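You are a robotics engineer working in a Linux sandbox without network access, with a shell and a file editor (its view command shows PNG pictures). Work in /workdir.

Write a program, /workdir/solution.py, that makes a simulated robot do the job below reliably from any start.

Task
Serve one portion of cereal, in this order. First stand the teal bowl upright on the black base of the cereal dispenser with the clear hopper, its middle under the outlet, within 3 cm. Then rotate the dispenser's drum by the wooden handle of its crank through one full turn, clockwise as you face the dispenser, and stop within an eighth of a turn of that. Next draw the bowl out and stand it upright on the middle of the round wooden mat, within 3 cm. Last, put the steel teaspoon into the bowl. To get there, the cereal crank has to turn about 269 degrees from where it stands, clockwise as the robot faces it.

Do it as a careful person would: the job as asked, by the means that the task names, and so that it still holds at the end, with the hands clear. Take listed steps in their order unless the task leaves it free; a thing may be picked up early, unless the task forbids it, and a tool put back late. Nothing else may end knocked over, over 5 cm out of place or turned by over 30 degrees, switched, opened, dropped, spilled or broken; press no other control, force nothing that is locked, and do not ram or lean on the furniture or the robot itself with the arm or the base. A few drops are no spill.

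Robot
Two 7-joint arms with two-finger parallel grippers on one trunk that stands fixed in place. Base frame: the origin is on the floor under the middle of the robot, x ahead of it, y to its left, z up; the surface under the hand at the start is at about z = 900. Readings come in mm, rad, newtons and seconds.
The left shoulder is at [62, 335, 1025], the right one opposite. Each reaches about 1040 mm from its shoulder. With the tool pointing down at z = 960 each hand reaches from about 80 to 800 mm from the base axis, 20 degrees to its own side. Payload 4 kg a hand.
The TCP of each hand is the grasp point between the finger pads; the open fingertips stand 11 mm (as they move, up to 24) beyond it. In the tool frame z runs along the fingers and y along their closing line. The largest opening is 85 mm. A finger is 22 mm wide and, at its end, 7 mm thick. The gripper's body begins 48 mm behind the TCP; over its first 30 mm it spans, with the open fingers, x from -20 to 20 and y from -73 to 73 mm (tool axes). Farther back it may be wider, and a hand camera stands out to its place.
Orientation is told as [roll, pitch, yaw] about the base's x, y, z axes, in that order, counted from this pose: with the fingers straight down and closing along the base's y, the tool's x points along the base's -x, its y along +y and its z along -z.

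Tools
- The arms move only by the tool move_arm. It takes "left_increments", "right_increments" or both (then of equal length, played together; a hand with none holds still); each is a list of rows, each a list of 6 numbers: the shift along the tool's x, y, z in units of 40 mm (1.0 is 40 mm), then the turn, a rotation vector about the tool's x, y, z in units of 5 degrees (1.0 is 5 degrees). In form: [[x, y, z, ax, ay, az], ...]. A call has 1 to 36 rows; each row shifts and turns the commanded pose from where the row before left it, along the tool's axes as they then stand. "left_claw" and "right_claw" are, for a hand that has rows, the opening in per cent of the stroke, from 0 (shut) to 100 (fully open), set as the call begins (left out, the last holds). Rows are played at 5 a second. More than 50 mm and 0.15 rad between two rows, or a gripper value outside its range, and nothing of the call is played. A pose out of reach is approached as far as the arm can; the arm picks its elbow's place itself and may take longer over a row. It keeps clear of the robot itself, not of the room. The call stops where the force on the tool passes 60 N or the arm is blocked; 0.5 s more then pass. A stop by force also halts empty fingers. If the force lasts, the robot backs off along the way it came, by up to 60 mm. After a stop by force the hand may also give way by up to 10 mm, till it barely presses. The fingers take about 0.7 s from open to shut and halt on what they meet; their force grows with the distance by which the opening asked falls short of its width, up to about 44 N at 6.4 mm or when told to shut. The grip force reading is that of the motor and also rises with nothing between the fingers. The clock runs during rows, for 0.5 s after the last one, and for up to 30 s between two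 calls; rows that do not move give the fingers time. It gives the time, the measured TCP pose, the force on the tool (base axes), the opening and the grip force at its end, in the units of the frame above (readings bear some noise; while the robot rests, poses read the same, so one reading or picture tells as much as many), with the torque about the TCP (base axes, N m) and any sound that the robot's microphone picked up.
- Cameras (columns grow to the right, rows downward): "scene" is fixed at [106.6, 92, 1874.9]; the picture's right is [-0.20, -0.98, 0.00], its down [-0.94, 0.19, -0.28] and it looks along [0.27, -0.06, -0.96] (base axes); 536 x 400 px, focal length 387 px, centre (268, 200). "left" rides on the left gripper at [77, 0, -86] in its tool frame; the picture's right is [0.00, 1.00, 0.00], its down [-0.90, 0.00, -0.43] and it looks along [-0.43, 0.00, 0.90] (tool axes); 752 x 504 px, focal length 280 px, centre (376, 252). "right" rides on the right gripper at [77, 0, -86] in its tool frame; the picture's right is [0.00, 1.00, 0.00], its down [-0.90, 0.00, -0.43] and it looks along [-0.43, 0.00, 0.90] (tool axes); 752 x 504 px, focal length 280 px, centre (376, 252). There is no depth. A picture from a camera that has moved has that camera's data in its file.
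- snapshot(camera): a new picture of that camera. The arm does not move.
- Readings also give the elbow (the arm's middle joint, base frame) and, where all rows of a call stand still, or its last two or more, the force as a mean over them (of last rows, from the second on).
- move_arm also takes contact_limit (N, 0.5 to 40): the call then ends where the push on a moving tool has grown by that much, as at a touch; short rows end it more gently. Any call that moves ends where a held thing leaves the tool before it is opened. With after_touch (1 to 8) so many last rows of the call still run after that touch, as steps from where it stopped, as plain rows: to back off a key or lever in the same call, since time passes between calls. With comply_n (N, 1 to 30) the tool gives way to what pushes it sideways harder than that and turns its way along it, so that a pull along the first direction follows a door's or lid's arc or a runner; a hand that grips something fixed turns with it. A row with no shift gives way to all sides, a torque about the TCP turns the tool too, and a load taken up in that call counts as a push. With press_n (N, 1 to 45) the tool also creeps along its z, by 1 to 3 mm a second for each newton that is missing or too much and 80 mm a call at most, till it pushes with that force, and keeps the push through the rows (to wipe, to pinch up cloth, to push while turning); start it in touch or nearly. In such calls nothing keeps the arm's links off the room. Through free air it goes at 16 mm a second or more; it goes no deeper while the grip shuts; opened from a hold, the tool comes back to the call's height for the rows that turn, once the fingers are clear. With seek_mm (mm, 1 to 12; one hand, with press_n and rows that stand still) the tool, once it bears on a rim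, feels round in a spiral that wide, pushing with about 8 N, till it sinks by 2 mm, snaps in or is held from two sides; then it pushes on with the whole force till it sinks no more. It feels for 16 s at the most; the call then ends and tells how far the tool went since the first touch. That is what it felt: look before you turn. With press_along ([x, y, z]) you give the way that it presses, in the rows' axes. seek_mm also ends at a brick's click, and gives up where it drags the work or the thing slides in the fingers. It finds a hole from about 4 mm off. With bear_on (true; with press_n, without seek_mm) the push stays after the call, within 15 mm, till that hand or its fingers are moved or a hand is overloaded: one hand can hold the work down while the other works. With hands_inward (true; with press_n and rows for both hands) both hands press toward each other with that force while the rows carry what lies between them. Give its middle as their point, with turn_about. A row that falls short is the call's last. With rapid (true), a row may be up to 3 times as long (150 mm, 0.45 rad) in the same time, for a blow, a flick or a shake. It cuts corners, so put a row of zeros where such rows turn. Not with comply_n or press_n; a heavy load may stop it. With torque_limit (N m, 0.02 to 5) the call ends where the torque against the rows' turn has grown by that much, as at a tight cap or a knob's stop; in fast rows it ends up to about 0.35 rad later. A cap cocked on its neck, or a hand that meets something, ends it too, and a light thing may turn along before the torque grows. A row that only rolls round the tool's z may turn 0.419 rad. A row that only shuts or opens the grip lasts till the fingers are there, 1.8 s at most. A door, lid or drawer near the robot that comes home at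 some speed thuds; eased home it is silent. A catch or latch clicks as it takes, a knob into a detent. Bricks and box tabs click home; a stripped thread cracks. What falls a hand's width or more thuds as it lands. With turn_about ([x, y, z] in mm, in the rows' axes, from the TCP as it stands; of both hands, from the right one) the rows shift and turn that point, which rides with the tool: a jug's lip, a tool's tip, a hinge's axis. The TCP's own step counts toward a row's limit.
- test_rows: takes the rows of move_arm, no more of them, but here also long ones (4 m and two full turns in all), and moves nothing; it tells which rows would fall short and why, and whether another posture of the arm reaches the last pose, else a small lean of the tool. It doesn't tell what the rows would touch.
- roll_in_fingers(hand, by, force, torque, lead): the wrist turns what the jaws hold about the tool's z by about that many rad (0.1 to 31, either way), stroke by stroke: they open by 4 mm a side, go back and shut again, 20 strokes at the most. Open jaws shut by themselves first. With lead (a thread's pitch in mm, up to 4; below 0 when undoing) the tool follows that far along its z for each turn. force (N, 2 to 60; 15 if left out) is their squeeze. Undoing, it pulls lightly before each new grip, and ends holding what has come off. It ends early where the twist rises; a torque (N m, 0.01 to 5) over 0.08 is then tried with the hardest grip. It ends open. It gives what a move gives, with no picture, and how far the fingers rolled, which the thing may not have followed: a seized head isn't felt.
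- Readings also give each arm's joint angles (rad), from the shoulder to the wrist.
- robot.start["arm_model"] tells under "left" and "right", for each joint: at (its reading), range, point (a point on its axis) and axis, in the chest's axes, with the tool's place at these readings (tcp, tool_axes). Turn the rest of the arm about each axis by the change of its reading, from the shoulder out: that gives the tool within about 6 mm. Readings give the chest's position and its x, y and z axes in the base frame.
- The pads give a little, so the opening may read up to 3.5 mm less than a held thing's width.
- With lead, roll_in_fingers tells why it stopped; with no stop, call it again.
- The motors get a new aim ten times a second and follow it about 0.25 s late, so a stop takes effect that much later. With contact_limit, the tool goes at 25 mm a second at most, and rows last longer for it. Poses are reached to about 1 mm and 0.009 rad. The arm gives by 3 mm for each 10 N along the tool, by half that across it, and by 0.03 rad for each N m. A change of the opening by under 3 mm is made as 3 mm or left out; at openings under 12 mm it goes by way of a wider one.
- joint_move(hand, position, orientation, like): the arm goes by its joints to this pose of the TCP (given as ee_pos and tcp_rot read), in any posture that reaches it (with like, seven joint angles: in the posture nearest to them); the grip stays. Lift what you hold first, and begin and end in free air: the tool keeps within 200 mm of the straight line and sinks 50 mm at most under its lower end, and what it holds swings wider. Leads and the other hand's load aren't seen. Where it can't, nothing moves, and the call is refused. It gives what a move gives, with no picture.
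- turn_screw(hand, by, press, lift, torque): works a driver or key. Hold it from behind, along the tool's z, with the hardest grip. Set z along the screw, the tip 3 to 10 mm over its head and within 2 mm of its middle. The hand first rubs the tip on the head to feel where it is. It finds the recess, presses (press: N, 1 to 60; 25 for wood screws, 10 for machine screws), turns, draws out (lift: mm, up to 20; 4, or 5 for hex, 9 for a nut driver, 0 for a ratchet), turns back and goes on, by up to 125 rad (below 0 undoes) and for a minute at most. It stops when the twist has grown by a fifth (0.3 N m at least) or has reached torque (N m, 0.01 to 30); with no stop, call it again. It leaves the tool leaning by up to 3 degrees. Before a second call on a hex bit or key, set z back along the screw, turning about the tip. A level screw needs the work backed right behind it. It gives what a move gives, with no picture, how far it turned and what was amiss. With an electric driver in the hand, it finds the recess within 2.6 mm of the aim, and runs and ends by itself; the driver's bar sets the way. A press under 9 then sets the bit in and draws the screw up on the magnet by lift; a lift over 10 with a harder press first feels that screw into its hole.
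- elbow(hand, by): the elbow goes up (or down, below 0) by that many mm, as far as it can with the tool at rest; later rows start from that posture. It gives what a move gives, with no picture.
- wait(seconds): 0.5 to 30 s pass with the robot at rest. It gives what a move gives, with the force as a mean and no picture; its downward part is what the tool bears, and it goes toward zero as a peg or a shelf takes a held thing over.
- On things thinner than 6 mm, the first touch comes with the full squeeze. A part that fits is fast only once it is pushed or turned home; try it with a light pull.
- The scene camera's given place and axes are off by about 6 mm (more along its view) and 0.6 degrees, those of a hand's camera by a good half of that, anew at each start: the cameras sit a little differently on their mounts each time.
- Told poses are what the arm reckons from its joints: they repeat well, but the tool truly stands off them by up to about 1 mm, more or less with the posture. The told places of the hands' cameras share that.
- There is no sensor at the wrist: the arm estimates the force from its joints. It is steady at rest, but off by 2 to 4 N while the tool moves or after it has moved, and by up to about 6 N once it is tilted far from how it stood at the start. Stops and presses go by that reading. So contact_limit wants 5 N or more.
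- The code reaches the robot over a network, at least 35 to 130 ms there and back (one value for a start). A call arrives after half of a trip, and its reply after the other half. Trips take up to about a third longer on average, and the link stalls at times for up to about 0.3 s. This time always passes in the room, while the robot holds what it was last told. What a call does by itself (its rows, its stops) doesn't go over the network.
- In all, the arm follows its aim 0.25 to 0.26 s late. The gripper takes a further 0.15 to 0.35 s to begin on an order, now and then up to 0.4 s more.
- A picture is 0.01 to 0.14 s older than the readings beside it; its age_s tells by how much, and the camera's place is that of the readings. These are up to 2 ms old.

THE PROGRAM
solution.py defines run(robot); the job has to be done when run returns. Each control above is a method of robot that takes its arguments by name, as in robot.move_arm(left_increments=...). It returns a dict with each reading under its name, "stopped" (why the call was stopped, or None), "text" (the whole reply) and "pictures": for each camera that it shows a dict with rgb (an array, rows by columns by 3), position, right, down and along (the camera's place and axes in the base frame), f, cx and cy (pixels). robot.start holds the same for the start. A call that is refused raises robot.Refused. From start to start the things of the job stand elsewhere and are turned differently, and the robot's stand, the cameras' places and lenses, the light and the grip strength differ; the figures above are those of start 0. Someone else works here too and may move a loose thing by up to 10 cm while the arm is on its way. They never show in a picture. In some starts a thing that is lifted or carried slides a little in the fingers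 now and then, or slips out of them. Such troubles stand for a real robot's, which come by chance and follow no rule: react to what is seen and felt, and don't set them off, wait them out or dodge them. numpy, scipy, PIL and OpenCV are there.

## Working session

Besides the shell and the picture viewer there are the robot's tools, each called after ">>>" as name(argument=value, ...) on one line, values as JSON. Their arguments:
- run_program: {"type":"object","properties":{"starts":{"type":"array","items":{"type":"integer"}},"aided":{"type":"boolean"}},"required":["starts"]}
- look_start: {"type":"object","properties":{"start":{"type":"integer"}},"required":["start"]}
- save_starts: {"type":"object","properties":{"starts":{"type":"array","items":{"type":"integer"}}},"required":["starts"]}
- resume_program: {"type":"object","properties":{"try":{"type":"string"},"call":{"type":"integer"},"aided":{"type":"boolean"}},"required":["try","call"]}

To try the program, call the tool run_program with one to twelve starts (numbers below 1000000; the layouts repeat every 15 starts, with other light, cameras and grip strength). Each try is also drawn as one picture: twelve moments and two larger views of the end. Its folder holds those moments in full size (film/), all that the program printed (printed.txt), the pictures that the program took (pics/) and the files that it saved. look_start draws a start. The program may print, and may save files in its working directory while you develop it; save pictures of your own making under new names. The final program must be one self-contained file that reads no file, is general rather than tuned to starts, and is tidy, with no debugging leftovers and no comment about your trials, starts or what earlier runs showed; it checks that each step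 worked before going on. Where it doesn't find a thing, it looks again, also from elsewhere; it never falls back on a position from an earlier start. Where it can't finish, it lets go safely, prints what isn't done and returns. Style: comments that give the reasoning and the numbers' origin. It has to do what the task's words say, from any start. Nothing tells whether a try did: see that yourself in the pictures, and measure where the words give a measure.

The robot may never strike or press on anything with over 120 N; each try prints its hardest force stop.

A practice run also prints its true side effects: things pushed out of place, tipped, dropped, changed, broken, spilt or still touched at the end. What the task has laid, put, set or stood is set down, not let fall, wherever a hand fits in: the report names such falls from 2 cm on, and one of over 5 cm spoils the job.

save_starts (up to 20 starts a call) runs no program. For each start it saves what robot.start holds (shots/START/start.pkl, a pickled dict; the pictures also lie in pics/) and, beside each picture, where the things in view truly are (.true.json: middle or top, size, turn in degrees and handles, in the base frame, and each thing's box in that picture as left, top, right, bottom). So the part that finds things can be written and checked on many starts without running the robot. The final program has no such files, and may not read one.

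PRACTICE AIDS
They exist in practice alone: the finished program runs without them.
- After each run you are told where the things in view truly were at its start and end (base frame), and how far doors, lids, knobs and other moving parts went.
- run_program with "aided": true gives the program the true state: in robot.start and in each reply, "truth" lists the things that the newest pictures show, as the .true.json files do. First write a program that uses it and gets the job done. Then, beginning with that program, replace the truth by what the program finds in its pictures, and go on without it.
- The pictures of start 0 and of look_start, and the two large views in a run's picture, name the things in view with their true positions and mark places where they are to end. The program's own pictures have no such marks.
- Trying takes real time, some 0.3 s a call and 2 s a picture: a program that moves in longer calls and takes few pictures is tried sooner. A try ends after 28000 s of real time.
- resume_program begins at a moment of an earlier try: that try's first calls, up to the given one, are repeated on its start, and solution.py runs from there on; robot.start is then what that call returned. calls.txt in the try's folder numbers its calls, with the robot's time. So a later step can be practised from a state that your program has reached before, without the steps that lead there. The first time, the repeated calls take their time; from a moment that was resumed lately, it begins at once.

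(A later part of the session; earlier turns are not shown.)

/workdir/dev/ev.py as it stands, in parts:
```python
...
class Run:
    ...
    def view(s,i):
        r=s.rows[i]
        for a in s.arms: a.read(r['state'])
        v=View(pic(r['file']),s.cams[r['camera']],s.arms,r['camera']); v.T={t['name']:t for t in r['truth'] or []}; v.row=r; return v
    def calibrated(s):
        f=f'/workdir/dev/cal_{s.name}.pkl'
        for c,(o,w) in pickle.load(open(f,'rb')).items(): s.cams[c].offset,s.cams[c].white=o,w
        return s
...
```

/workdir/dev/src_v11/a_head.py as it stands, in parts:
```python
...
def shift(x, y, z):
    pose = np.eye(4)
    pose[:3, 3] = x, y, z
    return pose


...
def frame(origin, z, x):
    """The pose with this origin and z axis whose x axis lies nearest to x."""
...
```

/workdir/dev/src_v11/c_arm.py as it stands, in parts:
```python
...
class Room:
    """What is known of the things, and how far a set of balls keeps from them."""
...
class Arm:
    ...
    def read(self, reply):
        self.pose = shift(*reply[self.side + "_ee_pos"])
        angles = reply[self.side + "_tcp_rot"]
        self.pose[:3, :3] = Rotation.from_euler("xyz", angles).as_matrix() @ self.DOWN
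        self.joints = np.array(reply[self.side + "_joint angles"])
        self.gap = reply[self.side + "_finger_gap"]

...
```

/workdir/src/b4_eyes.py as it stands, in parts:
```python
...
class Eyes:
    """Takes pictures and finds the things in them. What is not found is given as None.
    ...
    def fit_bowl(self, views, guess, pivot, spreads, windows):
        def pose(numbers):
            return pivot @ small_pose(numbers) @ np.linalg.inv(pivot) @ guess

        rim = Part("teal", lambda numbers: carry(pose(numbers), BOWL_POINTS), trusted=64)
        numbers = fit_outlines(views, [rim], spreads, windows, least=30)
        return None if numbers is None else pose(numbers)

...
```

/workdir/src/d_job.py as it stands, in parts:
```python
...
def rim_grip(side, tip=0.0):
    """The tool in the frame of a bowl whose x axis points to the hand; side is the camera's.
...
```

```bash
cd /workdir; sed -n 200,530p src/d_job.py
```

```text
    def go(self, arm, pose):
        if np.linalg.norm(arm.pose - pose) > 5:
            self.begin(lambda: [(arm, [pose])])

    def rest(self, *arms):
        for arm in sorted(arms or self.arms, key=lambda arm: arm.pose[2, 3]):  # the busy one first
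            self.go(arm, self.rest_pose(arm))

    def make_way(self, arm):
        """Turn a resting arm outward about its shoulder."""
        shoulder = shift(*arm.points[1])
        self.go(arm, shoulder @ turn(UP, arm.sign * radians(65)) @ np.linalg.inv(shoulder) @ self.rest_pose(arm))

    def withdraw(self, arm):
        """Draw the open fingers back off what they held, which reaches 26 mm up their pads."""
        arm.move([backed(arm.pose, 38)], step=20, strict=False)

    def look_at(self, target, distance, directions, arms=None):
        """A picture of the target from the first (azimuth, elevation) that a hand can take up."""
        def options():
            for azimuth, elevation in directions:
                toward = carry(turn(UP, azimuth) @ turn(Y, -elevation), X)
                sight = frame(target + distance * toward, -toward, carry(turn(UP, azimuth + pi / 2), X))
                for arm in arms or sorted(self.arms, key=lambda arm: -arm.sign * target[1]):
                    # Turned 10 degrees, the target lies mid-way in what the fingers leave free.
                    poses = [sight @ turn(UP, roll) @ turn(Y, radians(10)) @ shift(*-HAND_CAMERA)
                             for roll in np.arange(6) * pi / 3]
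                    for pose in sorted(poses, key=lambda pose: -pose[:3, 0] @ arm.pose[:3, 0]):
                        yield arm, [pose]
        return self.eyes.look(self.begin(options, need=35.0)[0].side)

    # ---------------------------------------------------------- finding things

    def look_over(self):
        """Seven views of the whole counter: two from each hand over it, three with the hands at rest."""
        views = []
        self.rest(self.arms[1])
        for arm in self.arms:
            for x, y, lean, yaw in ((400, 110, 15, 90), (320, 150, 24, 10)):
                self.go(arm, shift(x, arm.sign * (y + 35 * (self.attempt % 3)), self.room.top + 400)
                        @ turn(Y, -radians(lean)) @ turn(UP, arm.sign * radians(yaw)) @ turn(Y, pi))
                views += self.eyes.look(arm.side)
            self.rest(arm)
        return views + self.eyes.look()

    def survey(self):
        """Calibrate the cameras, and find the dispenser and its tall neighbours."""
        room, eyes = self.room, self.eyes
        for arm in self.arms:
            # 400 mm up the hands are above everything on the counter, whose tallest is 362.
            x, _, z = arm.pose[:3, 3]
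            lifted = shift(min(x, 330) - x, 0, room.top + 400 - z) @ arm.pose
            arm.move([raised(arm.pose, 60), lifted], rest=0, strict=False)
        views = self.look_over()
        room.top = calibrate(views, room.top)
        log('top', room.top)
        found = eyes.dispenser(views)
        if found is None:
            raise Trouble("the dispenser is nowhere to be seen")
        room.dispenser, room.crank = found
        # Like the dispenser, its neighbours stand square to the wall.
        room.crock, room.press = (find(views, heading(room.dispenser)) for find in (eyes.crock, eyes.press))
        log('obstacles', *[None if p is None else carry(np.linalg.inv(room.dispenser), p[:3, 3]).round() for p in (room.crock, room.press)])
        if (room.crock is None or room.press is None) and self.attempt == 0:
            raise Trouble("not all of the dispenser's neighbours are seen")
        self.measure_dispenser()
        self.crank_start = room.crank

    def measure_dispenser(self):
        """Look at the dispenser from front left and front right; returns these views."""
        room, views = self.room, []
        self.rest()
        for azimuths in ((35, 20, 50, 5), (5, 55, 20)):
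            for arm in self.arms:
                directions = [(room.front - arm.sign * radians(azimuth), radians(elevation))
                              for elevation in (40, 50, 30) for azimuth in azimuths]
                views += self.look_at(carry(room.dispenser, [-60, 0, 80]), 320, directions, [arm])
                self.rest(arm)
            found = self.eyes.dispenser(views, room.dispenser) or self.eyes.dispenser(views)
            if found:
                room.dispenser, room.crank = found
                log('dispenser', room.dispenser[:3, 3].round(1), np.degrees([heading(room.dispenser), room.crank]).round(1))
                return views
        raise Trouble("the dispenser is not to be seen")

    def find(self, finder, name):
        """Find a thing with both hands at rest; failing that, from further places."""
        self.rest()
        views = self.eyes.look()
        found = finder(views)
        for x, y in ((-260, 200), (-260, -150), (-100, 0)):
            if found is None:
                directions = [(self.room.front + radians(turned), radians(55)) for turned in (0, 30, -30)]
                views += self.look_at(carry(self.room.dispenser, [x, y + 50 * self.aside, 0]), 400, directions)
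                self.rest()
                found = finder(views)
        if found is None:
            raise Trouble(f"the {name} is nowhere to be seen")
        return found

    def find_bowl(self):
        bowl = self.find(self.eyes.bowl, "bowl")
        self.room.bowl = bowl[:3, 3]
        return bowl

    # ---------------------------------------------------------- the bowl

    def at_dispenser(self, place):
        x, y, _ = carry(np.linalg.inv(self.room.dispenser), place)
        return x > LANE + 20 and abs(y) < BASE_HALF + FOOT_R

    def bowl_holds(self, arm, side, bowl):
        """The ways (cost, yaw, tip) in which a hand has room to hold a bowl that stands so."""
        place = bowl[:3, 3]
        front, under = self.room.front, self.at_dispenser(place)
        holds, balls = [], hand_balls(BOWL_GAP)
        tip = TIP if under else 0.0
        for turned in np.radians(range(-60, 61, 10) if under else range(-140, 141, 20)):
            open_hand = rim_hand(bowl, side, front + turned, tip)
            lifted = raised(bowl_at(*place, front + turned, tip) @ rim_grip(side), 9)
            free = self.room.sweep([lifted, open_hand, backed(open_hand, 40)], balls, False)
            postures = arm.postures(open_hand) if free > 0 else []
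            if postures:
                # From the front the hand stays clear of things at the sides that it has not seen.
                cost = 0.6 * abs(turned) - min(free, 20) / 6 - 2 * min(arm.margin(postures[0]), 0.4)
                holds.append((cost + arm.crossing(place), front + turned, tip))
        return holds

    def bowl_keys(self, source, target, first, last, via):
        """Key rows of a carry: in and out of the dispenser straight, between them by a via."""
        room, height = self.room, self.room.top + CARRY_Z
        lanes = []
        for place, hold in ((source, first), (target, last)):
            y = carry(np.linalg.inv(room.dispenser), place)[1]
            lanes.append([[*carry(room.dispenser, [LANE, y, 0])[:2], height, *hold]]
                         if self.at_dispenser(place) else [])
        if lanes[0] and lanes[1] and first == last:
            lanes = [[], []]
        middle = [] if via is None else [[*carry(room.dispenser, via)[:2], height,
                                          (first[0] + last[0]) / 2, 0]]
        return [[*source[:2], height, *first], *lanes[0], *middle, *lanes[1], [*target[:2], height, *last]]

    def passable(self, bowls, grip):
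        """Whether bowl and hand keep 20 mm from everything; less near the ends and the dispenser."""
        free = np.minimum(self.room.along(bowls, RIM_BALLS, False),
                          self.room.along([bowl @ grip for bowl in bowls], hand_balls(0), False))
        for bowl, room in zip(bowls, free):
            need = min(min(free[end], 10) - 3 + apart(bowl[:3, 3], bowls[end][:3, 3]) / 5 for end in (0, -1))
            if room < min(need, 2 if self.at_dispenser(bowl[:3, 3]) else 20):
                return False
        return True

    def bowl_options(self, source, target):
        pairs = []
        for arm, side in itertools.product(self.arms, (1, -1)):
            for a, b in itertools.product(*(self.bowl_holds(arm, side, end) for end in (source, shift(*target)))):
                if abs(a[1] - b[1]) < radians(150):
                    pairs.append((a[0] + b[0] + 0.5 * abs(a[1] - b[1]), arm, side, a[1:], b[1:]))
        pairs.sort(key=lambda pair: pair[0])
        vias = [None] + [(x, y, 0) for x in (-210, -260, -310, -350) for y in (110, 0, -110)]

        def options():
            for _, arm, side, first, last in pairs[:400]:
                grip = rim_grip(side)
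                for via in vias:
                    keys = self.bowl_keys(source[:3, 3], target, first, last, via)
                    bowls = [bowl_at(*key) for key in blend(keys, 25, 0.15)]
                    if self.passable(bowls, grip):
                        hand = rim_hand(source, side, *first)
                        above = raised(backed(hand, 90), 0 if first[1] else 40)
                        path = straight([above, above, backed(hand, 45), hand, bowls[0] @ grip], 40, 0.15)
                        yield arm, path + [bowl @ grip for bowl in bowls], side, first, last, via
                        break
        return options

    def bowl_in_hand(self, arm, grip):
        """The tool's pose in the frame of the bowl that it holds, measured afresh where it can be."""
        if arm.gap < EMPTY_GAP:
            raise Trouble("the bowl has slipped out of the fingers")
        bowl = self.eyes.held_bowl(self.eyes.look(arm.side), arm.pose @ np.linalg.inv(grip), arm.pose)
        if bowl is None:
            return grip
        bowl = frame(bowl[:3, 3], bowl[:3, 2], arm.pose[:3, 3] - bowl[:3, 3])
        log('held', carry(bowl, [0, 0, 29.5]).round(1), math.degrees(math.acos(min(1, bowl[2, 2]))))
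        return np.linalg.inv(bowl) @ arm.pose

    def grasp_bowl(self, arm, bowl, side, hold):
        """Shut the fingers on the rim; returns the bowl's pose as it was last seen."""
        # Someone may move the bowl while the hand comes, so it looks from afar and from close by.
        for close in (False, True):
            if close:
                arm.move([backed(rim_hand(bowl, side, *hold), 45)], step=25)
            bowl = self.eyes.bowl(self.eyes.look(arm.side), bowl)
            if bowl is None or apart(bowl[:3, 3], self.room.bowl) > 15:
                raise Trouble("the bowl is not where it was seen")
        if arm.move([rim_hand(bowl, side, *hold)], step=12, touch=10):
            raise Trouble("the fingers met something above the bowl's rim")
        arm.fingers(0)
        if arm.gap < EMPTY_GAP:
            raise Trouble("the fingers shut beside the bowl's rim")
        return bowl

    def move_bowl(self, target, target_moved):
        """Take the bowl by its rim and stand it at the target, unless it stands there already."""
        room, bowl = self.room, self.find_bowl()
        if apart(room.bowl, target) < 10:
            return
        arm, _, side, first, last, via = self.begin(self.bowl_options(bowl, target), BOWL_GAP)
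        try:
            bowl = self.grasp_bowl(arm, bowl, side, first)
            keys, grip = self.bowl_keys(bowl[:3, 3], target, first, last, via), rim_grip(side)
            room.bowl = None
            arm.move([bowl_at(*keys[0]) @ grip], step=7)
            # The bowl may slide in the fingers, so it is measured before every leg.
            for index in range(1, len(keys)):
                grip = self.bowl_in_hand(arm, grip)
                if index == len(keys) - 1 and target_moved():
                    raise Trouble("the bowl's place has been moved")
                arm.move([bowl_at(*key) @ grip for key in blend(keys[index - 1:index + 1], 18, 0.07)], step=19)
            grip = self.bowl_in_hand(arm, grip)
            arm.move([raised(bowl_at(*target, *last) @ grip, 6)], step=8)
            self.set_down(arm, 14)
            room.bowl = target
            # The open fingers follow the wall as the bowl tips back onto its foot.
            arm.move([rim_hand(shift(*target), side, *last)], step=6, rest=0)
        except Trouble:
            self.free_bowl(arm)
            raise
        finally:
            self.withdraw(arm)

    def set_down(self, arm, depth):
        """Lower what is held until it is felt to stand, by at most the depth, and let go."""
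        arm.move([raised(arm.pose, -depth)], step=2.5, rest=0, touch=5)
        arm.fingers(BOWL_GAP)

    def free_bowl(self, arm):
        """After trouble: stand the bowl, if it is still held, on level ground, and open the hand."""
        if EMPTY_GAP < arm.gap < 15:
            x = carry(np.linalg.inv(self.room.dispenser), arm.pose[:3, 3])[0]
            if self.at_dispenser(arm.pose[:3, 3] + RIM_R * self.room.dispenser[:3, 0]):
                way = min(0, LANE - FOOT_R - x) * self.room.dispenser[:3, 0]
                arm.move([shift(*way) @ arm.pose], step=12, touch=20)
            self.set_down(arm, CARRY_Z + 15)
        arm.fingers(BOWL_GAP)

    def check_bowl(self, views, place, name, failure=Trouble):
        """The pose of the bowl, which must stand upright at a place, well within the 30 mm allowed."""
        bowl = self.eyes.bowl(views)
        if bowl is None:
            bowl = self.find_bowl()
        self.room.bowl = bowl[:3, 3]
        off, tilt = apart(bowl[:3, 3], place), math.degrees(leaning(bowl))
        log('check', name, bowl[:3, 3].round(1), np.round(place, 1), round(off), round(tilt, 1))
        if off > 21 or tilt > 6:
            raise failure(f"the bowl stands {off:.0f} mm from {name} and leans {tilt:.0f} degrees")
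        return bowl

    def bowl_under_outlet(self):
        room = self.room

        def moved():
            found = self.eyes.dispenser(self.eyes.look())
            return found is not None and apart(found[0][:3, 3], room.dispenser[:3, 3]) > 15

        if self.attempt:
            self.measure_dispenser()
        # 6 mm toward the front, a fifth of what is allowed, leave the hand that much more room.
        self.move_bowl(carry(room.dispenser, [-6, 0, BASE_Z]), moved)
        self.check_bowl(self.measure_dispenser(), room.dispenser[:3, 3], "the outlet")

    def mat_moved(self, views):
        """Measure the mat anew if it shows, which under the bowl it hardly does."""
        known, seen = self.room.mat, self.eyes.mat(views)
        self.room.mat = known if seen is None else seen
        return apart(self.room.mat, known) > 15

    def bowl_onto_mat(self):
        room = self.room

        def merit(place):
            free = room.sweep([raised(shift(*place), 11)], RIM_BALLS, False)
            return min(free, 18) - 0.3 * apart(place, room.mat)

        if self.attempt:
            self.measure_dispenser()
        if room.mat is None or apart(self.find_bowl()[:3, 3], room.mat) > MAT_R:
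            room.mat = self.find(self.eyes.mat, "mat")
        # The mat's middle, or up to 12 mm off it where the rim would come too near a neighbour.
        target = max((room.mat + offset for radius in (0, 6, 12) for offset in ring(radius, 0, 8)), key=merit)
        self.move_bowl(target, lambda: self.mat_moved(self.eyes.look()))
        self.rest()
        views = self.eyes.look()
        self.mat_moved(views)
        self.check_bowl(views, room.mat, "the mat's middle")

    # ---------------------------------------------------------- the crank

    def crank_pose(self, angle, roll):
        """The tool round the handle's outer 33 mm, turning with it. At roll 0 the camera lies
        outward and the fingers shut along the handle's way."""
        outward = handle_place(angle + roll, 0) - AXLE_Z * UP
        return self.room.dispenser @ frame(handle_place(angle, HANDLE_END + 10), X, outward)

    def crank_arc(self, goal, roll):
        count = 2 + int(abs(goal - self.room.crank) / 0.1)
        return [self.crank_pose(angle, roll) for angle in np.linspace(self.room.crank, goal, count)]

    def crank_done(self):
        """How far the crank has come from its first stand, counted from -45 to 315 degrees."""
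        return (self.room.crank - self.crank_start + pi / 4) % (2 * pi) - pi / 4

    def turn_crank(self):
        room = self.room
        if self.attempt:
            self.measure_dispenser()
        self.rest()
        left_to_turn = CRANK_TURN - self.crank_done()

        def options():
            for off, half, arm in itertools.product((0, -20, 20, -40, 40, -65, 65, 90), (0, 180), self.arms[::-1]):
                roll = radians(off + half)
                arc = self.crank_arc(room.crank + left_to_turn, roll)
                ends = backed(arc[0], 70), backed(arc[-1], 70)
                # The hand's own grip on the handle is no collision: only its body counts.
                if room.sweep(arc + list(ends), hand_balls(CRANK_GAP)[hand_balls(0)[:, 2] < -30]) > 8:
                    yield arm, [ends[0], backed(arc[0], 45), *arc[::2], arc[-1], ends[1]], roll
        arm, _, roll = self.begin(options, CRANK_GAP)
        bowl = self.eyes.bowl(self.eyes.look())
        if bowl is not None and apart(bowl[:3, 3], room.bowl) > 25:
            raise Undone("the bowl has been moved from under the outlet")
```

```bash
cd /workdir; cat src/b4_eyes.py
```

```text
# ------------------------------------------------------------------ the eyes

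class Eyes:
    """Takes pictures and finds the things in them. What is not found is given as None.

    Most finders take a guess to fit from; without one they first search the whole counter.
    """

    def __init__(self, robot, room, arms):
        self.robot, self.room, self.arms = robot, room, arms
        self.cameras = {side: Camera() for side in ("left", "right", "scene")}

    def look(self, *sides):
        """New views from these cameras, or from all."""
        return [View(self.robot.snapshot(camera=side)["pictures"][side], self.cameras[side], self.arms, side)
                for side in sides or self.cameras]

    def counter(self, height, step=4.0):
        return level_grid(*COUNTER, self.room.top + height, step)

    def dispenser(self, views, guess=None):
        """The dispenser's pose and its crank's angle."""
        if guess is None:
            # The cereal in the hopper tells where it stands, the base and the handle how it is turned.
            grid = self.counter(BASE_Z)
            dark = agreement(views, "dark", grid)
            cereal = blur(agreement(views, "wood", self.counter(235)), 5)
            candidates = []
            for yaw in np.radians(range(-100, 101, 5)):  # it faces the robot's side of the counter
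                base = match_shape(dark, 4, box(BASE_FRONT, BASE_BACK, BASE_HALF), (-10, 0), (0, 10), yaw)
                score, (x, y, _) = best_place(grid, base + 0.3 * cereal)
                pose = standing(x, y, self.room.top, yaw)
                candidates.append((score + 0.2 * self.handle(views, pose)[0], pose))
            guess = max(candidates, key=lambda candidate: candidate[0])[1]

        def pose(numbers):
            return guess @ standing(numbers[0], numbers[1], 0, numbers[2])

        base = Part("dark", lambda numbers: carry(pose(numbers), BASE_POINTS), cover="teal")
        numbers = fit_outlines(views, [base], [15, 15, 0.1], (20, 8, 4))
        if numbers is None:
            return None
        guess = pose(numbers)
        angle = self.handle(views, guess)[1]
        handle = Part("wood", lambda numbers: carry(pose(numbers), handle_points(angle + numbers[3])))
        numbers = fit_outlines(views, [base, handle], [5, 5, 0.03, 0.2], (5, 3))
        return None if numbers is None else (pose(numbers), angle + numbers[3])

    def handle(self, views, dispenser):
        """How well the crank's handle shows at its likeliest angle, and that angle."""
        angles = np.radians(range(0, 360, 5))
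        axes = np.array([[handle_place(angle, x) for x in np.linspace(HANDLE_END, HANDLE_ROOT, 8)]
                         for angle in angles])
        spots = axes[:, :, None] + ring(6, 0, 6)[:, ::-1]
        scores = agreement(views, "wood", carry(dispenser, spots.reshape(len(angles), -1, 3))).mean(1)
        return scores.max(), angles[scores.argmax()]

    def bowl(self, views, guess=None):
        """The pose of a bowl that stands upright or, having slipped onto an edge, leans."""
        if guess is None:
            grid = self.counter(RIM_Z)
            scores = match_shape(agreement(views, "teal", grid), 4, disc(RIM_R), (-30, -3), (8, 30))
            guess = shift(*best_place(grid, scores)[1] - [0, 0, RIM_Z - 5])
        rim = guess @ shift(0, 0, RIM_Z)
        bowl = self.fit_bowl(views, guess, rim, [25, 25, 6, 0.2, 0.2, 0], (30, 12, 5, 3))
        if bowl is not None and leaning(bowl) > radians(8):
            return bowl
        # Held near upright, the fit is surer where much of the rim is hidden.
        rim = shift(*rim[:3, 3])
        return self.fit_bowl(views, rim @ shift(0, 0, -RIM_Z), rim, [25, 25, 6, 0.03, 0.03, 0], (30, 12, 5, 3))

    def held_bowl(self, views, guess, tool):
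        """The pose of a bowl in the fingers, where it can slide and swing only between the pads."""
        return self.fit_bowl(views, guess, tool @ shift(0, 0, 11), [4, 1, 5, 0.05, 0.15, 0.05], (20, 8, 3, 2))

    def fit_bowl(self, views, guess, pivot, spreads, windows):
        def pose(numbers):
            return pivot @ small_pose(numbers) @ np.linalg.inv(pivot) @ guess

        rim = Part("teal", lambda numbers: carry(pose(numbers), BOWL_POINTS), trusted=64)
        numbers = fit_outlines(views, [rim], spreads, windows, least=30)
        return None if numbers is None else pose(numbers)

    def mat(self, views, guess=None):
        """The middle of the mat's top."""
        if guess is None:
            grid = self.counter(MAT_Z)
            scores = match_shape(agreement(views, "wood", grid), 4, disc(MAT_R), (-75, -3), (5, 30))
            guess = best_place(grid, scores)[1]
        edge = Part("wood", lambda numbers: MAT_POINTS + guess + [*numbers, 0], cover="teal")
        numbers = fit_outlines(views, [edge], [20, 20], (15, 6, 3), least=35)
        return None if numbers is None else guess + [*numbers, 0]

    def crock(self, views, yaw):
        """The pose of the water crock, an obstacle, told by the blue band round its belly."""
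        def scores(grid):
            total = 0
            for view in views:
                toward = view.pose[:3, 3] - grid
                for angle in np.arctan2(toward[..., 1], toward[..., 0]) + np.linspace(-1, 1, 7)[:, None, None]:
                    band = grid + CROCK_R * np.dstack([np.cos(angle), np.sin(angle), 0 * angle])
                    # Nothing on the robot is blue, so even the parts of a picture near it count.
                    for height, weight in ((-8, 1), (8, 1), (-19, -1), (19, -1)):
                        blue, _ = view.sample(view.feature("blue"), view.project(band + height * UP))
                        total = total + weight / 14 * blue
            return total

        grid = self.counter(CROCK_BAND_Z, 10)
        x, y, z = best_place(grid, scores(grid))[1]
        grid = level_grid((x - 15, x + 15), (y - 15, y + 15), z, 2)
        # A view that shows the whole band adds 1 to the score.
        score, (x, y, _) = best_place(grid, scores(grid))
        log('crock', score)
        return standing(x, y, self.room.top, yaw) if score > 0.8 else None

    def press(self, views, yaw):
        """The pose of the red sandwich press, an obstacle, taken as a box with rounded corners."""
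        grid = self.counter(112)
        scores = match_shape(agreement(views, "red", grid), 4, box(-115, 115, 150), (-50, -4), (4, 40), yaw)
        guess = standing(*best_place(grid, scores)[1][:2], self.room.top, yaw)
        corners = np.vstack([ring(21, z, 16) + [x, y, 0] for x in (-87, 96) for y in (-128, 128) for z in (16, 112)])

        def pose(numbers):
            return guess @ standing(numbers[0], numbers[1], 0, numbers[2])

        body = Part("red", lambda numbers: carry(pose(numbers), corners))
        numbers = fit_outlines(views, [body], [30, 30, 0.1], (40, 15, 6, 3))
        return None if numbers is None else pose(numbers)

    def spoon_candidates(self, views):
        """The likeliest (score, pose) pairs for a spoon lying before or beside the dispenser."""
        chart = SpoonMap(views, self.room.dispenser, (-500, 180), (-560, 520), 2.0)
        return chart.best(lambda yaw: chart.outline(yaw) * chart.setting(yaw), np.radians(range(0, 360, 5)), 6)

    def spoon(self, views, guess):
        """The pose of a spoon that lies near a guess, from close by."""
        chart = SpoonMap(views, guess, (-50, SPOON_LENGTH + 50), (-50, 50), 1.0)
        # The outline alone may slide along the handle, so of two like fits the nearer is taken.
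        off = np.linalg.norm(chart.grid - [SPOON_LENGTH / 2, 0, SPOON_Z], axis=2)
        (score, pose), = chart.best(lambda yaw: chart.outline(yaw) - off / 100, np.radians(range(-14, 15, 2)))
        log('spoon near', score, (np.linalg.inv(guess) @ pose)[:2, 3].round(1), carry(pose, [74, 0, 0]).round(1))
        # The spoon scores 0.9 to 1.7, chance patterns in the bare counter up to 0.7.
        return pose if score > 0.75 else None

    def fallen_spoon(self, views, earlier, earlier_spoon, place):
        """The pose of a spoon near a place where like views did not show it before.

        A fall can leave it standing on edge, its axis 9 mm up. Its outline then tells nothing,
        but it still hides a line of the counter's speckles. Which end is the head doesn't show;
        as it is carried head first, the end nearer the bowl is taken for it.
        """
        top, step = self.room.top, 2.0
        grid = level_grid(*((middle - 190, middle + 190) for middle in place[:2]), top + 9, step)
        x, y, _ = np.moveaxis(carry(np.linalg.inv(earlier_spoon), grid), 2, 0)
        elsewhere = box(0, SPOON_LENGTH, 0)(x, y) > HEAD_WIDTH
        total = count = 0
        for pair in zip(views, earlier):
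            eye = pair[0].pose[:3, 3]
            behind = eye + (grid - eye) * (eye[2] - top) / (eye[2] - top - 9)
            change, bare = 0, elsewhere
            for view, sign in zip(pair, (1, -1)):
                pixels = view.project(behind)
                grey, free = view.sample(view.logs().mean(2), pixels)
                colour = view.sample(np.maximum(view.feature("teal"), view.feature("wood")), pixels)[0]
                change, bare = change + sign * grey, bare & free & (cv2.dilate(colour, None) < 0.5)
            # Light and shade change over wider patches than the spoon's.
            change = blur(change, 0.5) - blur(change * bare, 5) / (blur(bare.astype(np.float32), 5) + 1e-3)
            total, count = total + bare * ramp(abs(change), 0.04, 0.2), count + bare
        change, found = (total / np.maximum(count, 2)).astype(np.float32), []
        for yaw in np.radians(range(0, 180, 3)):
            scores = match_shape(change, step, box(3, SPOON_LENGTH - 3, 0), (-1, 2.5), (7, 16), yaw)
            score, (x, y, _) = best_place(grid, scores)
            found.append((score, standing(x, y, top, yaw)))
        score, pose = max(found, key=lambda candidate: candidate[0])
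        turned = pose @ standing(SPOON_LENGTH, 0, 0, pi)
        pose = min(pose, turned, key=lambda pose: apart(pose[:3, 3], self.room.bowl))
        log('fallen', score, carry(pose, [74, 0, 0]).round(), math.degrees(heading(pose)))
        # On edge or propped up the spoon scores 0.3 to 0.55, the edges of other things under 0.28.
        return pose if score > 0.28 else None

    def spoon_in_bowl(self, view, bowl):
        """Whether the spoon's handle crosses the bowl's wall, as a line with hardly any teal on it.

        A lamp's image on the wall is too small for that: 15 mm against the line's 30. Lines through
        one read over 0.35 (root mean square), the handle 0, or up to 0.22 where it mirrors the wall.
        """
        line = np.array([[-x, 0, -x / 2] for x in np.linspace(2, 32, 16)])
        table = np.array([carry(bowl @ turn(UP, azimuth) @ standing(RIM_R - 2, 0, RIM_Z + 2, skew), line)
                          for azimuth in np.radians(range(0, 360, 2)) for skew in np.radians(range(-30, 31, 10))])
        teal, free = view.sample(view.feature("teal"), view.project(table))
        log('stripe', np.sqrt(np.mean(np.where(free, teal, 1) ** 2, axis=1)).min())
        return np.sqrt(np.mean(np.where(free, teal, 1) ** 2, axis=1)).min() < 0.29
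```

```bash
cd /workdir; mkdir -p dev/src_v12 && cp src/*.py dev/src_v12/; cat src/c_arm.py
```

```text
# ------------------------------------------------------------------ room and arms

def hand_balls(gap):
    """Balls (x, y, z, radius) in the tool frame that cover the hand behind its finger pads."""
    balls = [(-43, 0, -105, 26), (82, 0, -103, 27)]  # the box at its back and the camera
    balls += [(0, 0, -z, 41) for z in range(118, 310, 32)]
    for side in (-1, 1):
        balls += [(0, side * (gap / 2 + 13), -22, 16), (0, side * (gap / 4 + 39), -46, 14),
                  (0, side * (gap / 9 + 54), -70, 11), (0, side * 22, -78, 22),
                  (62, side * 24, -158, 27)]
    return np.array(balls, float)


class Room:
    """What is known of the things, and how far a set of balls keeps from them."""

    def __init__(self):
        self.top = 900.0  # height of the counter, as the task gives it, until it is measured
        self.dispenser = self.crock = self.press = None  # poses on the counter
        self.crank = None  # angle of the handle
        self.bowl = self.mat = None  # middle of the bowl's foot and of the mat's top

    @property
    def front(self):
        """The direction in which the dispenser faces."""
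        return heading(self.dispenser) + pi

    def blocks(self, with_bowl):
        """Upright blocks: frame, x range, y range, z range and a radius that rounds them out."""
        blocks = [(shift(-33, 0, 0), 0, 0, 0, 0, 0, 1700, 35),  # the robot's own mast and head
                  (shift(-10, 0, 0), -30, 30, -90, 90, 1520, 1700, 30)]
        if self.dispenser is not None:
            _, y, z = handle_place(self.crank, 0)
            blocks += [(self.dispenser, *block) for block in (
                (BASE_FRONT, BASE_BACK, -BASE_HALF, BASE_HALF, 0, BASE_Z, 0),
                (-30, 117, -30, 30, 136, 195, 8),  # drum housing
                (0, 0, 0, 0, 115, 136, 26),  # outlet
                (HANDLE_ROOT, -38, -13, 13, AXLE_Z - 13, AXLE_Z + 13, 0),  # hub
                (HANDLE_END, HANDLE_ROOT, y - 11, y + 11, z - 11, z + 11, 0),
                (100, 125, -19, 19, 0, 195, 0),  # post
                (0, 0, 0, 0, 195, 222, 48), (0, 0, 0, 0, 222, 360, 65))]  # hopper
        if self.crock is not None:
            blocks += [(self.crock, *block) for block in (
                (0, 0, 0, 0, 130, 362, 112), (-85, 85, -85, 85, 0, 130, 12),  # body and legs
                (-165, -100, 0, 0, 155, 255, 14))]  # spigot
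        if self.press is not None:
            blocks += [(self.press, *block) for block in (
                (-120, 120, -135, 135, 0, 120, 15), (-157, -120, -95, 95, 75, 97, 15))]
        if with_bowl and self.bowl is not None:
            blocks.append((shift(*self.bowl), 0, 0, 0, 0, 0, RIM_Z, RIM_R))
        return blocks

    def clearance(self, centres, radii, with_bowl=True):
        """The least clearance of a set of balls, or of each of several sets."""
        least = centres[..., 2] - self.top
        for pose, x0, x1, y0, y1, z0, z1, rounding in self.blocks(with_bowl):
            local = (centres - pose[:3, 3]) @ pose[:3, :3]
            out = np.maximum(np.maximum([x0, y0, z0] - local, local - [x1, y1, z1]), 0)
            flat = np.maximum(np.hypot(out[..., 0], out[..., 1]) - rounding, 0)
            least = np.minimum(least, np.hypot(flat, out[..., 2]))
        return (least - radii).min(-1)

    def along(self, poses, balls, with_bowl=True):
        """For each pose, the clearance of balls (x, y, z, radius) that ride on it."""
        poses = np.array(poses)
        centres = balls[:, :3] @ poses[:, :3, :3].transpose(0, 2, 1) + poses[:, None, :3, 3]
        return self.clearance(centres, balls[:, 3], with_bowl)

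    def sweep(self, poses, balls, with_bowl=True):
        return self.along(poses, balls, with_bowl).min()


class Arm:
    """One arm: its kinematics, its readings and its moves, all by poses in the base frame."""

    DOWN = np.diag([-1.0, 1.0, -1.0])  # the tool's axes at roll = pitch = yaw = 0
    LINK_BALLS = 16  # so many of the arm's balls, the first ones, cover upper arm and forearm

    def __init__(self, robot, side):
        self.robot, self.side = robot, side
        self.sign = 1 if side == "left" else -1
        model, chest = robot.start["arm_model"][side], np.array(robot.start["chest position"])
        self.zero, self.limits = np.array(model["at"]), np.array(model["range"])
        self.limits[3, 0] = 0.25  # the elbow is kept from stretching out
        self.points = np.array(model["point"]) + chest
        self.axes = np.array([unit(axis) for axis in model["axis"]])
        self.tool = frame(model["tcp"] + chest, model["tool_axes"][2], model["tool_axes"][0])
        self.read(robot.start)

    def read(self, reply):
        self.pose = shift(*reply[self.side + "_ee_pos"])
        angles = reply[self.side + "_tcp_rot"]
        self.pose[:3, :3] = Rotation.from_euler("xyz", angles).as_matrix() @ self.DOWN
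        self.joints = np.array(reply[self.side + "_joint angles"])
        self.gap = reply[self.side + "_finger_gap"]

    def chain(self, joints):
        """The tool's pose, and a point on each joint's axis with that axis."""
        pose, points, axes = np.eye(4), [], []
        for point, axis, angle in zip(self.points, self.axes, joints - self.zero):
            points.append(carry(pose, point))
            axes.append(pose[:3, :3] @ axis)
            pose = pose @ shift(*point) @ turn(axis, angle) @ shift(*-point)
        return pose @ self.tool, np.array(points), np.array(axes)

    def balls(self, joints):
        """Centres and radii of balls that cover the whole arm, fingertips included."""
        pose, points, _ = self.chain(joints)
        links = np.vstack([np.linspace(points[1], points[3], 9),
                           np.linspace(points[3], points[5], 7)])
        hand = np.vstack([hand_balls(self.gap), [0, 0, 0, 28]])
        return (np.vstack([links, carry(pose, hand[:, :3])]),
                np.concatenate([np.full(len(links), 50.0), hand[:, 3]]))

    def margin(self, joints):
        return min((joints - self.limits[:, 0]).min(), (self.limits[:, 1] - joints).min())

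    def crossing(self, place):
        """A cost for reaching over to the other arm's side, where that arm is in the way."""
        return max(0, -self.sign * place[1]) / 150

    def solve(self, joints, target):
        """Joints near these that reach the target (damped least squares), or None.

        Like the robot's own controller, it keeps the elbow from swivelling about the line from
        shoulder to wrist.
        """
        for _ in range(12):
            pose, points, axes = self.chain(joints)
            # 300 mm, the length of the hand, weigh as much as one rad; the elbow a tenth of that.
            error = np.concatenate([(target - pose)[:3, 3] / 300,
                                    rotation_vector(target[:3, :3] @ pose[:3, :3].T), [0]])
            if np.linalg.norm(error) < 0.004:
                return joints
            sideways = unit(np.cross(points[5] - points[1], points[3] - points[1]))
            swivel = np.cross(axes, points[3] - points) @ sideways * (np.arange(7) < 3) / 3000
            slopes = np.vstack([np.cross(axes, pose[:3, 3] - points).T / 300, axes.T, swivel])
            joints = joints + np.linalg.solve(slopes.T @ slopes + 1e-3 * np.eye(7), slopes.T @ error)
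        return None

    def postures(self, target):
        """Postures for a pose with the elbow up or outward, the most comfortable first."""
        shoulder = self.points[1]
        upper, fore, hand = np.linalg.norm(
            np.diff([*self.points[[1, 3, 5]], self.tool[:3, 3]], axis=0), axis=1)
        wrist = carry(target, [0, 0, -hand])
        reach = np.linalg.norm(wrist - shoulder)
        if not upper - fore < reach < upper + fore - 10:
            return []
        line = frame(shoulder, wrist - shoulder, UP)
        along = (reach ** 2 + upper ** 2 - fore ** 2) / (2 * reach)
        height = math.sqrt(upper ** 2 - along ** 2)
        found = []
        for swivel in np.radians([4, -20, 25, -45, 50]):
            # Shoulder and wrist are taken as ball joints (z-y-z angles), good to about 0.05 rad.
            elbow = carry(line, [height * cos(swivel), -self.sign * height * sin(swivel), along])
            first, second = unit(elbow - shoulder), unit(wrist - elbow)
            hinge = np.cross(first, second)
            upper_axes = frame(elbow, first, np.cross(hinge, first))[:3, :3]
            fore_axes = frame(elbow, second, np.cross(hinge, second))[:3, :3]
            ends = [Rotation.from_matrix(axes).as_euler("ZYZ")
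                    for axes in (upper_axes, fore_axes.T @ target[:3, :3] * [-1, -1, 1])]
            for a, b in itertools.product(*((end, wrap(end * [1, -1, 1] + [pi, 0, pi])) for end in ends)):
                joints = np.array([-a[0], a[1], a[2], math.acos(first @ second), *b])
                joints[::2] *= self.sign
                if self.margin(joints) > 0.1:
                    effort = 0.2 * abs(joints - self.joints).max() + 0.5 * abs(swivel) + 0.1 * abs(a[2])
                    found.append((effort - min(self.margin(joints), 0.5), joints))
        return [joints for _, joints in sorted(found, key=lambda item: item[0])]

    def follow(self, joints, poses, margin):
        """The postures along a path, or None if a joint comes within the margin of its limit."""
        track = []
        for pose in poses:
            joints = self.solve(joints, pose)
            if joints is None or self.margin(joints) < margin:
                return None
            track.append(joints)
        return track

    def swing(self, joints):
        """Go by the joints into this posture; False if the robot refuses to."""
        pose = self.chain(joints)[0]
        angles = Rotation.from_matrix(pose[:3, :3] @ self.DOWN).as_euler("xyz")
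        try:
            reply = self.robot.joint_move(hand=self.side, position=pose[:3, 3].tolist(),
                                          orientation=angles.tolist(), like=joints.tolist())
        except self.robot.Refused:
            return False
        self.read(reply)
        if reply["stopped"]:
            raise Trouble(f"the {self.side} arm was stopped ({reply['stopped'].split(';')[0]})")
        return True

    def rows(self, poses):
        """The tool-frame increments that lead from where the tool is through the poses."""
        steps = [np.linalg.inv(a) @ b for a, b in zip([self.pose, *poses], poses)]
        return [(step[:3, 3] / 40).tolist() + (np.degrees(rotation_vector(step)) / 5).tolist()
                for step in steps]

    def reaches(self, path):
        """Whether the robot itself finds the whole path in reach; it takes 36 rows to test."""
        picks = np.unique(np.linspace(0, len(path) - 1, 36).round().astype(int))
        rows = self.rows([path[index] for index in picks])
        return len(path) == 1 or "every row is in reach" in self.robot.test_rows(
            **{self.side + "_increments": rows})["text"]

    def move(self, poses, step=35.0, gap=None, rest=2, touch=None, strict=True):
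        """Go straight through the poses, then rest some rows. With touch (N), tell if it was felt."""
        poses = straight([self.pose, *poses], step, 0.13)
        rows = self.rows(poses) + [[0.0] * 6] * rest
        options = {} if touch is None else {"contact_limit": touch}
        if gap is not None:
            options[self.side + "_claw"] = 100 * gap / STROKE
        for first in range(0, len(rows), 36):
            reply = self.robot.move_arm(**{self.side + "_increments": rows[first:first + 36]}, **options)
            self.read(reply)
            if reply["stopped"] and touch is not None:
                return True
            if reply["stopped"]:
                raise Trouble(f"the {self.side} arm was stopped ({reply['stopped'].split(';')[0]})")
        if strict and poses and np.linalg.norm((self.pose - poses[-1])[:3, 3]) > 12:
            raise Trouble(f"the {self.side} arm fell short of its aim")
        return False

    def fingers(self, gap):
        """Set the opening. Six rows and the call's end cover the gripper's 0.75 s lag and 0.7 s run."""
        self.move([], gap=gap, rest=6)
```

```bash
cd /workdir; cat dev/t_h3.py; cat dev/fake.py | head -150
```

```text
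from ev import *
import ev
exec(open('/workdir/src/d_job.py').read().split('class Job')[0])
np.set_printoptions(precision=2,suppress=True,linewidth=150)
F=[]; ev.log=lambda *a:F.append(a); R=[]
for name in sys.argv[1:]:
  r=Run(name).calibrated(); e=Eyes(None,Room(),[])
  for i,x in enumerate(r.rows):
    if 'bowl_in_hand' not in x['who']: continue
    v=r.view(i); tool=r.arms[x['camera']=='right'].pose
    g=max((tool@np.linalg.inv(rim_grip(side)) for side in (1,-1)),key=lambda g:g[2,2]); row=[]
    for sp,w in (([4,1,5,.05,.15,.05],(20,8,3,2)),([5,2,12,.1,.15,.05],(45,20,8,3,2))):
        b=e.fit_bowl([v],g,tool@shift(0,0,11),sp,w)
        if b is None: print(name,x['n'],sp,'None'); row+=[np.nan]*6; continue
        row+=[F[-1][3][0],F[-1][4][2],*carry(b,[0,0,0]),math.degrees(leaning(b))]
    R.append(row)
R=np.array(R); print(len(R)); D=np.column_stack([R[:,[0,6,1,7]],R[:,8:]-R[:,2:6]]); print('q tight, q loose, slide tight, slide loose, dx dy dz dtilt'); print(np.nanpercentile(D,[0,2,50,98,100],axis=0))
"""Kinematic stand-in for robot and eyes: checks the planner offline and records the least clearance of joint moves."""
import sys,pickle,json,os,time,numpy as np
os.makedirs('/tmp/f%d'%os.getpid(),exist_ok=True); os.chdir('/tmp/f%d'%os.getpid()); exec(open('/workdir/solution.py').read(),globals())
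rng=np.random.default_rng(int(os.environ.get('SEED',0))); JIT=float(os.environ.get('JIT',0))
class Fake:
    class Refused(Exception): pass
    def __init__(s,n):
        s.start=pickle.load(open(f'/workdir/shots/{n}/start.pkl','rb')); T={}
        for c in ['scene','left','right']:
            for t in json.load(open(f'/workdir/shots/{n}/pics/000_{c}.true.json'))['things']: T.setdefault(t['name'],t)
        sp=T['crock spigot']; t=T['spot under the cereal dispenser']; yaw=radians(t['yaw']+90); F=standing(*sp['pivot'][:2],900,yaw)
        s.disp=standing(*t['top'][:2],900,yaw); s.crock=F@shift(157,0,0); s.press=F@shift(137,679,0); s.crank=radians(91.2)
        s.bowl=np.array([*T['cereal bowl']['centre'][:2],900.]); s.mat=np.array([*T['trivet']['centre'][:2],910.])
        t=T['teaspoon']; s.spoon=standing(*t['centre'][:2],900,radians(t['yaw']+180))@shift(-74,0,0)
        s.state={k:v for k,v in s.start.items() if k not in('pictures','text')}
        s.A={h:Arm(s,h) for h in ('left','right')}; s.held=None; s.least=[]; s.job=None
        if JIT:
            def free(p,r): return s.room().clearance(np.array([p+[0,0,r+15]]),np.array([r]),False)>10 and carry(np.linalg.inv(s.disp),p)[0]<-60
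            for _ in range(200):
                b=s.bowl+[*rng.uniform(-JIT,JIT,2),0]
                if free(b,72) and apart(b,s.mat)>150 and carry(np.linalg.inv(s.disp),b)[0]<-165: s.bowl=b; break
            for _ in range(200):
                p=shift(*rng.uniform(-JIT,JIT,2),0)@s.spoon@turn(UP,rng.uniform(-.4,.4)); c=carry(p,[70,0,0])
                if free(c,60) and apart(c,s.mat)>140: s.spoon=p; break
    def room(s):
        r=Room(); r.dispenser,r.crock,r.press,r.crank,r.bowl=s.disp,s.crock,s.press,s.crank,s.bowl; return r
    def put(s,h,q):
        P=s.A[h].chain(q)[0]; s.state=dict(s.state,stopped=None)
        s.state[h+'_joint angles']=q.tolist(); s.state[h+'_ee_pos']=P[:3,3].round(1).tolist(); s.state[h+'_tcp_rot']=Rotation.from_matrix(P[:3,:3]@np.diag([-1,1,-1])).as_euler('xyz').tolist(); s.A[h].read(s.state)
    def joint_move(s,hand,position,orientation,like):
        a=s.A[hand]; r=s.room()
        s.least.append((round(min(r.clearance(*a.balls(q)) for q in np.linspace(a.joints,like,25))),sys._getframe(5).f_code.co_name))
        s.put(hand,np.array(like)); return s.state
    def test_rows(s,**k): return {'text':'every row is in reach'}
    def move_arm(s,**k):
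        h='left' if 'left_increments' in k else 'right'; a=s.A[h]; P=a.pose; q=a.joints
        for r in k[h+'_increments']:
            assert np.linalg.norm(r[:3])*40<=50 and np.radians(np.linalg.norm(r[3:])*5)<=.15
            D=np.eye(4); D[:3,3]=np.array(r[:3])*40; D[:3,:3]=Rotation.from_rotvec(np.radians(r[3:])*5).as_matrix(); P=P@D
            n=a.solve(q,P); q=q if n is None else n
        s.put(h,q)
        if h+'_claw' in k:
            g=k[h+'_claw']*.85; z=a.pose[2,3]
            if g==0 and z>940: g=2.7; s.held=True
            elif g==0: g=9.5
            elif g<19: g=20; s.crank=radians(360)
            elif s.held:
                s.held=None; c=a.pose[:3,3]+(83 if a.pose[2,2]>-.85 else 69)*unit(a.pose[:3,2]*[1,1,0]); s.bowl=np.array([*c[:2],911.])
            s.state[h+'_finger_gap']=g; a.gap=g
        return s.state
class Eyes:
    def __init__(s,robot,room,arms): s.f=robot.r
    def look(s,*c): return [0]
    def dispenser(s,v,g=None): return s.f.disp,s.f.crank
    def crock(s,v,y): return s.f.crock
    def press(s,v,y): return s.f.press
    def bowl(s,v,g=None): return shift(*s.f.bowl)
    def held_bowl(s,v,g,t): return g
    def mat(s,v,g=None): return s.f.mat
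    def spoon_candidates(s,v): return [(1,s.f.spoon)]
    def spoon(s,v,g): return s.f.spoon
    def spoon_in_bowl(s,v,b): return True
calibrate=lambda v,t: t
ATTEMPTS=1
for n in map(int,sys.argv[1:]):
    if os.path.exists('log.txt'): os.remove('log.txt')
    print('==',n,end=' '); t=time.time(); f=Fake(n); run(f); L=open('log.txt').read().split('\n')
    print('   %.0f s'%(time.time()-t), len(f.least),'swings',[l[0] for l in sorted(f.least)[:4]],[l[4:] for l in L if l.startswith('way') and not (l.startswith('way 0') and int(l.split()[-1])>=60)],[l for l in L if l.startswith('serve')])
```

```bash
cd /workdir/dev; cat > t_h4.py <<'E'
from ev import *
import ev
exec(open('/workdir/src/d_job.py').read().split('class Job')[0])
np.set_printoptions(precision=1,suppress=True,linewidth=150)
ev.log=lambda *a:None; R=[]
for name in sys.argv[1:]:
  r=Run(name).calibrated(); e=Eyes(None,Room(),[]); row=[]
  for i,x in enumerate(r.rows):
    if 'bowl_in_hand' not in x['who']: continue
    v=r.view(i); tool=r.arms[x['camera']=='right'].pose
    g=max((tool@np.linalg.inv(rim_grip(side)) for side in (1,-1)),key=lambda g:g[2,2])
    b=e.fit_bowl([v],g,tool@shift(0,0,11),[5,2,12,.1,.15,.05],(45,20,8,3,2))
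    if b is None: row.append(np.nan); continue
    b=frame(b[:3,3],b[:3,2],tool[:3,3]-b[:3,3]); grip=np.linalg.inv(b)@tool
    row.append(grip[2,3]-rim_grip(1)[2,3])
  print(name,np.array(row))
E
ls ../runs | tail -30 | tr '\n' ' '; python t_h4.py $(ls ../runs | grep -E '^(015|016)')
```

```text
014_start78 014_start79 014_start82 014_start84 014_start85 014_start86 015_start100 015_start101 015_start90 015_start91 015_start92 015_start93 015_start94 015_start95 015_start96 015_start97 015_start98 015_start99 016_start102 016_start103 016_start104 016_start105 016_start106 016_start107 016_start108 016_start109 016_start110 016_start111 016_start112 016_start113 015_start100 [2.9 3.2 6.7 2.8 0.3 2.5 1.9]
015_start101 [ 6.  -1.1  0.9  1.3  4.7  2.9]
015_start90 [ 1.5  2.8  4.3  1.8 -1.8  0.7]
015_start91 [ 5.2 -0.9  1.4  5.3  5.9  9.1]
015_start92 [2.5 2.  2.8 3.2 1.3 2.3 1.7]
015_start93 [0.4 0.6 3.6 2.3 0.8 1.2]
015_start94 [2.5 0.3 3.4 1.2 2.5 0.2]
015_start95 [ 1.5 -0.3  2.6  7.3 11.7 12.1 11.5]
015_start96 [2.2 2.1 4.1 2.8 4.1 4.3]
015_start97 [0.3 0.3 4.1 1.5 6.7 1.5 1.1]
015_start98 [1.3 0.4 1.7 2.5 1.3 1.8]
015_start99 [4.1 0.8 2.6 2.7 2.  3.1 3.2 4.4]
016_start102 [1.9 1.6 4.7 2.4 4.  5.8]
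016_start103 [3.  1.4 3.7 1.9 2.8 1. ]
016_start104 [-0.4  2.7  5.   4.   1.3  1.4]
016_start105 [2.4 2.2 4.6 6.2 3.  3.4]
016_start106 [8.3 0.6 1.8 4.9 8.1 8.7]
016_start107 [ 4.7  4.4  6.7  0.8  0.8  2.1 -0.8]
016_start108 [ 2.2  2.1  4.9  1.3 -0.4  0.8]
016_start109 [-2.9 -2.7  2.5  3.1  1.   2.2]
016_start110 [2.7 1.2 3.6 2.9 0.7 3.7 2.1]
016_start111 [ 0.4 -0.   2.2  0.6  3.2  4.1]
016_start112 [-0.5  0.9  3.5  1.9  0.3  0.7  2.1]
016_start113 [ 3.1  1.1  2.9  2.7 18.2 18.8  1.8  1.7]
```

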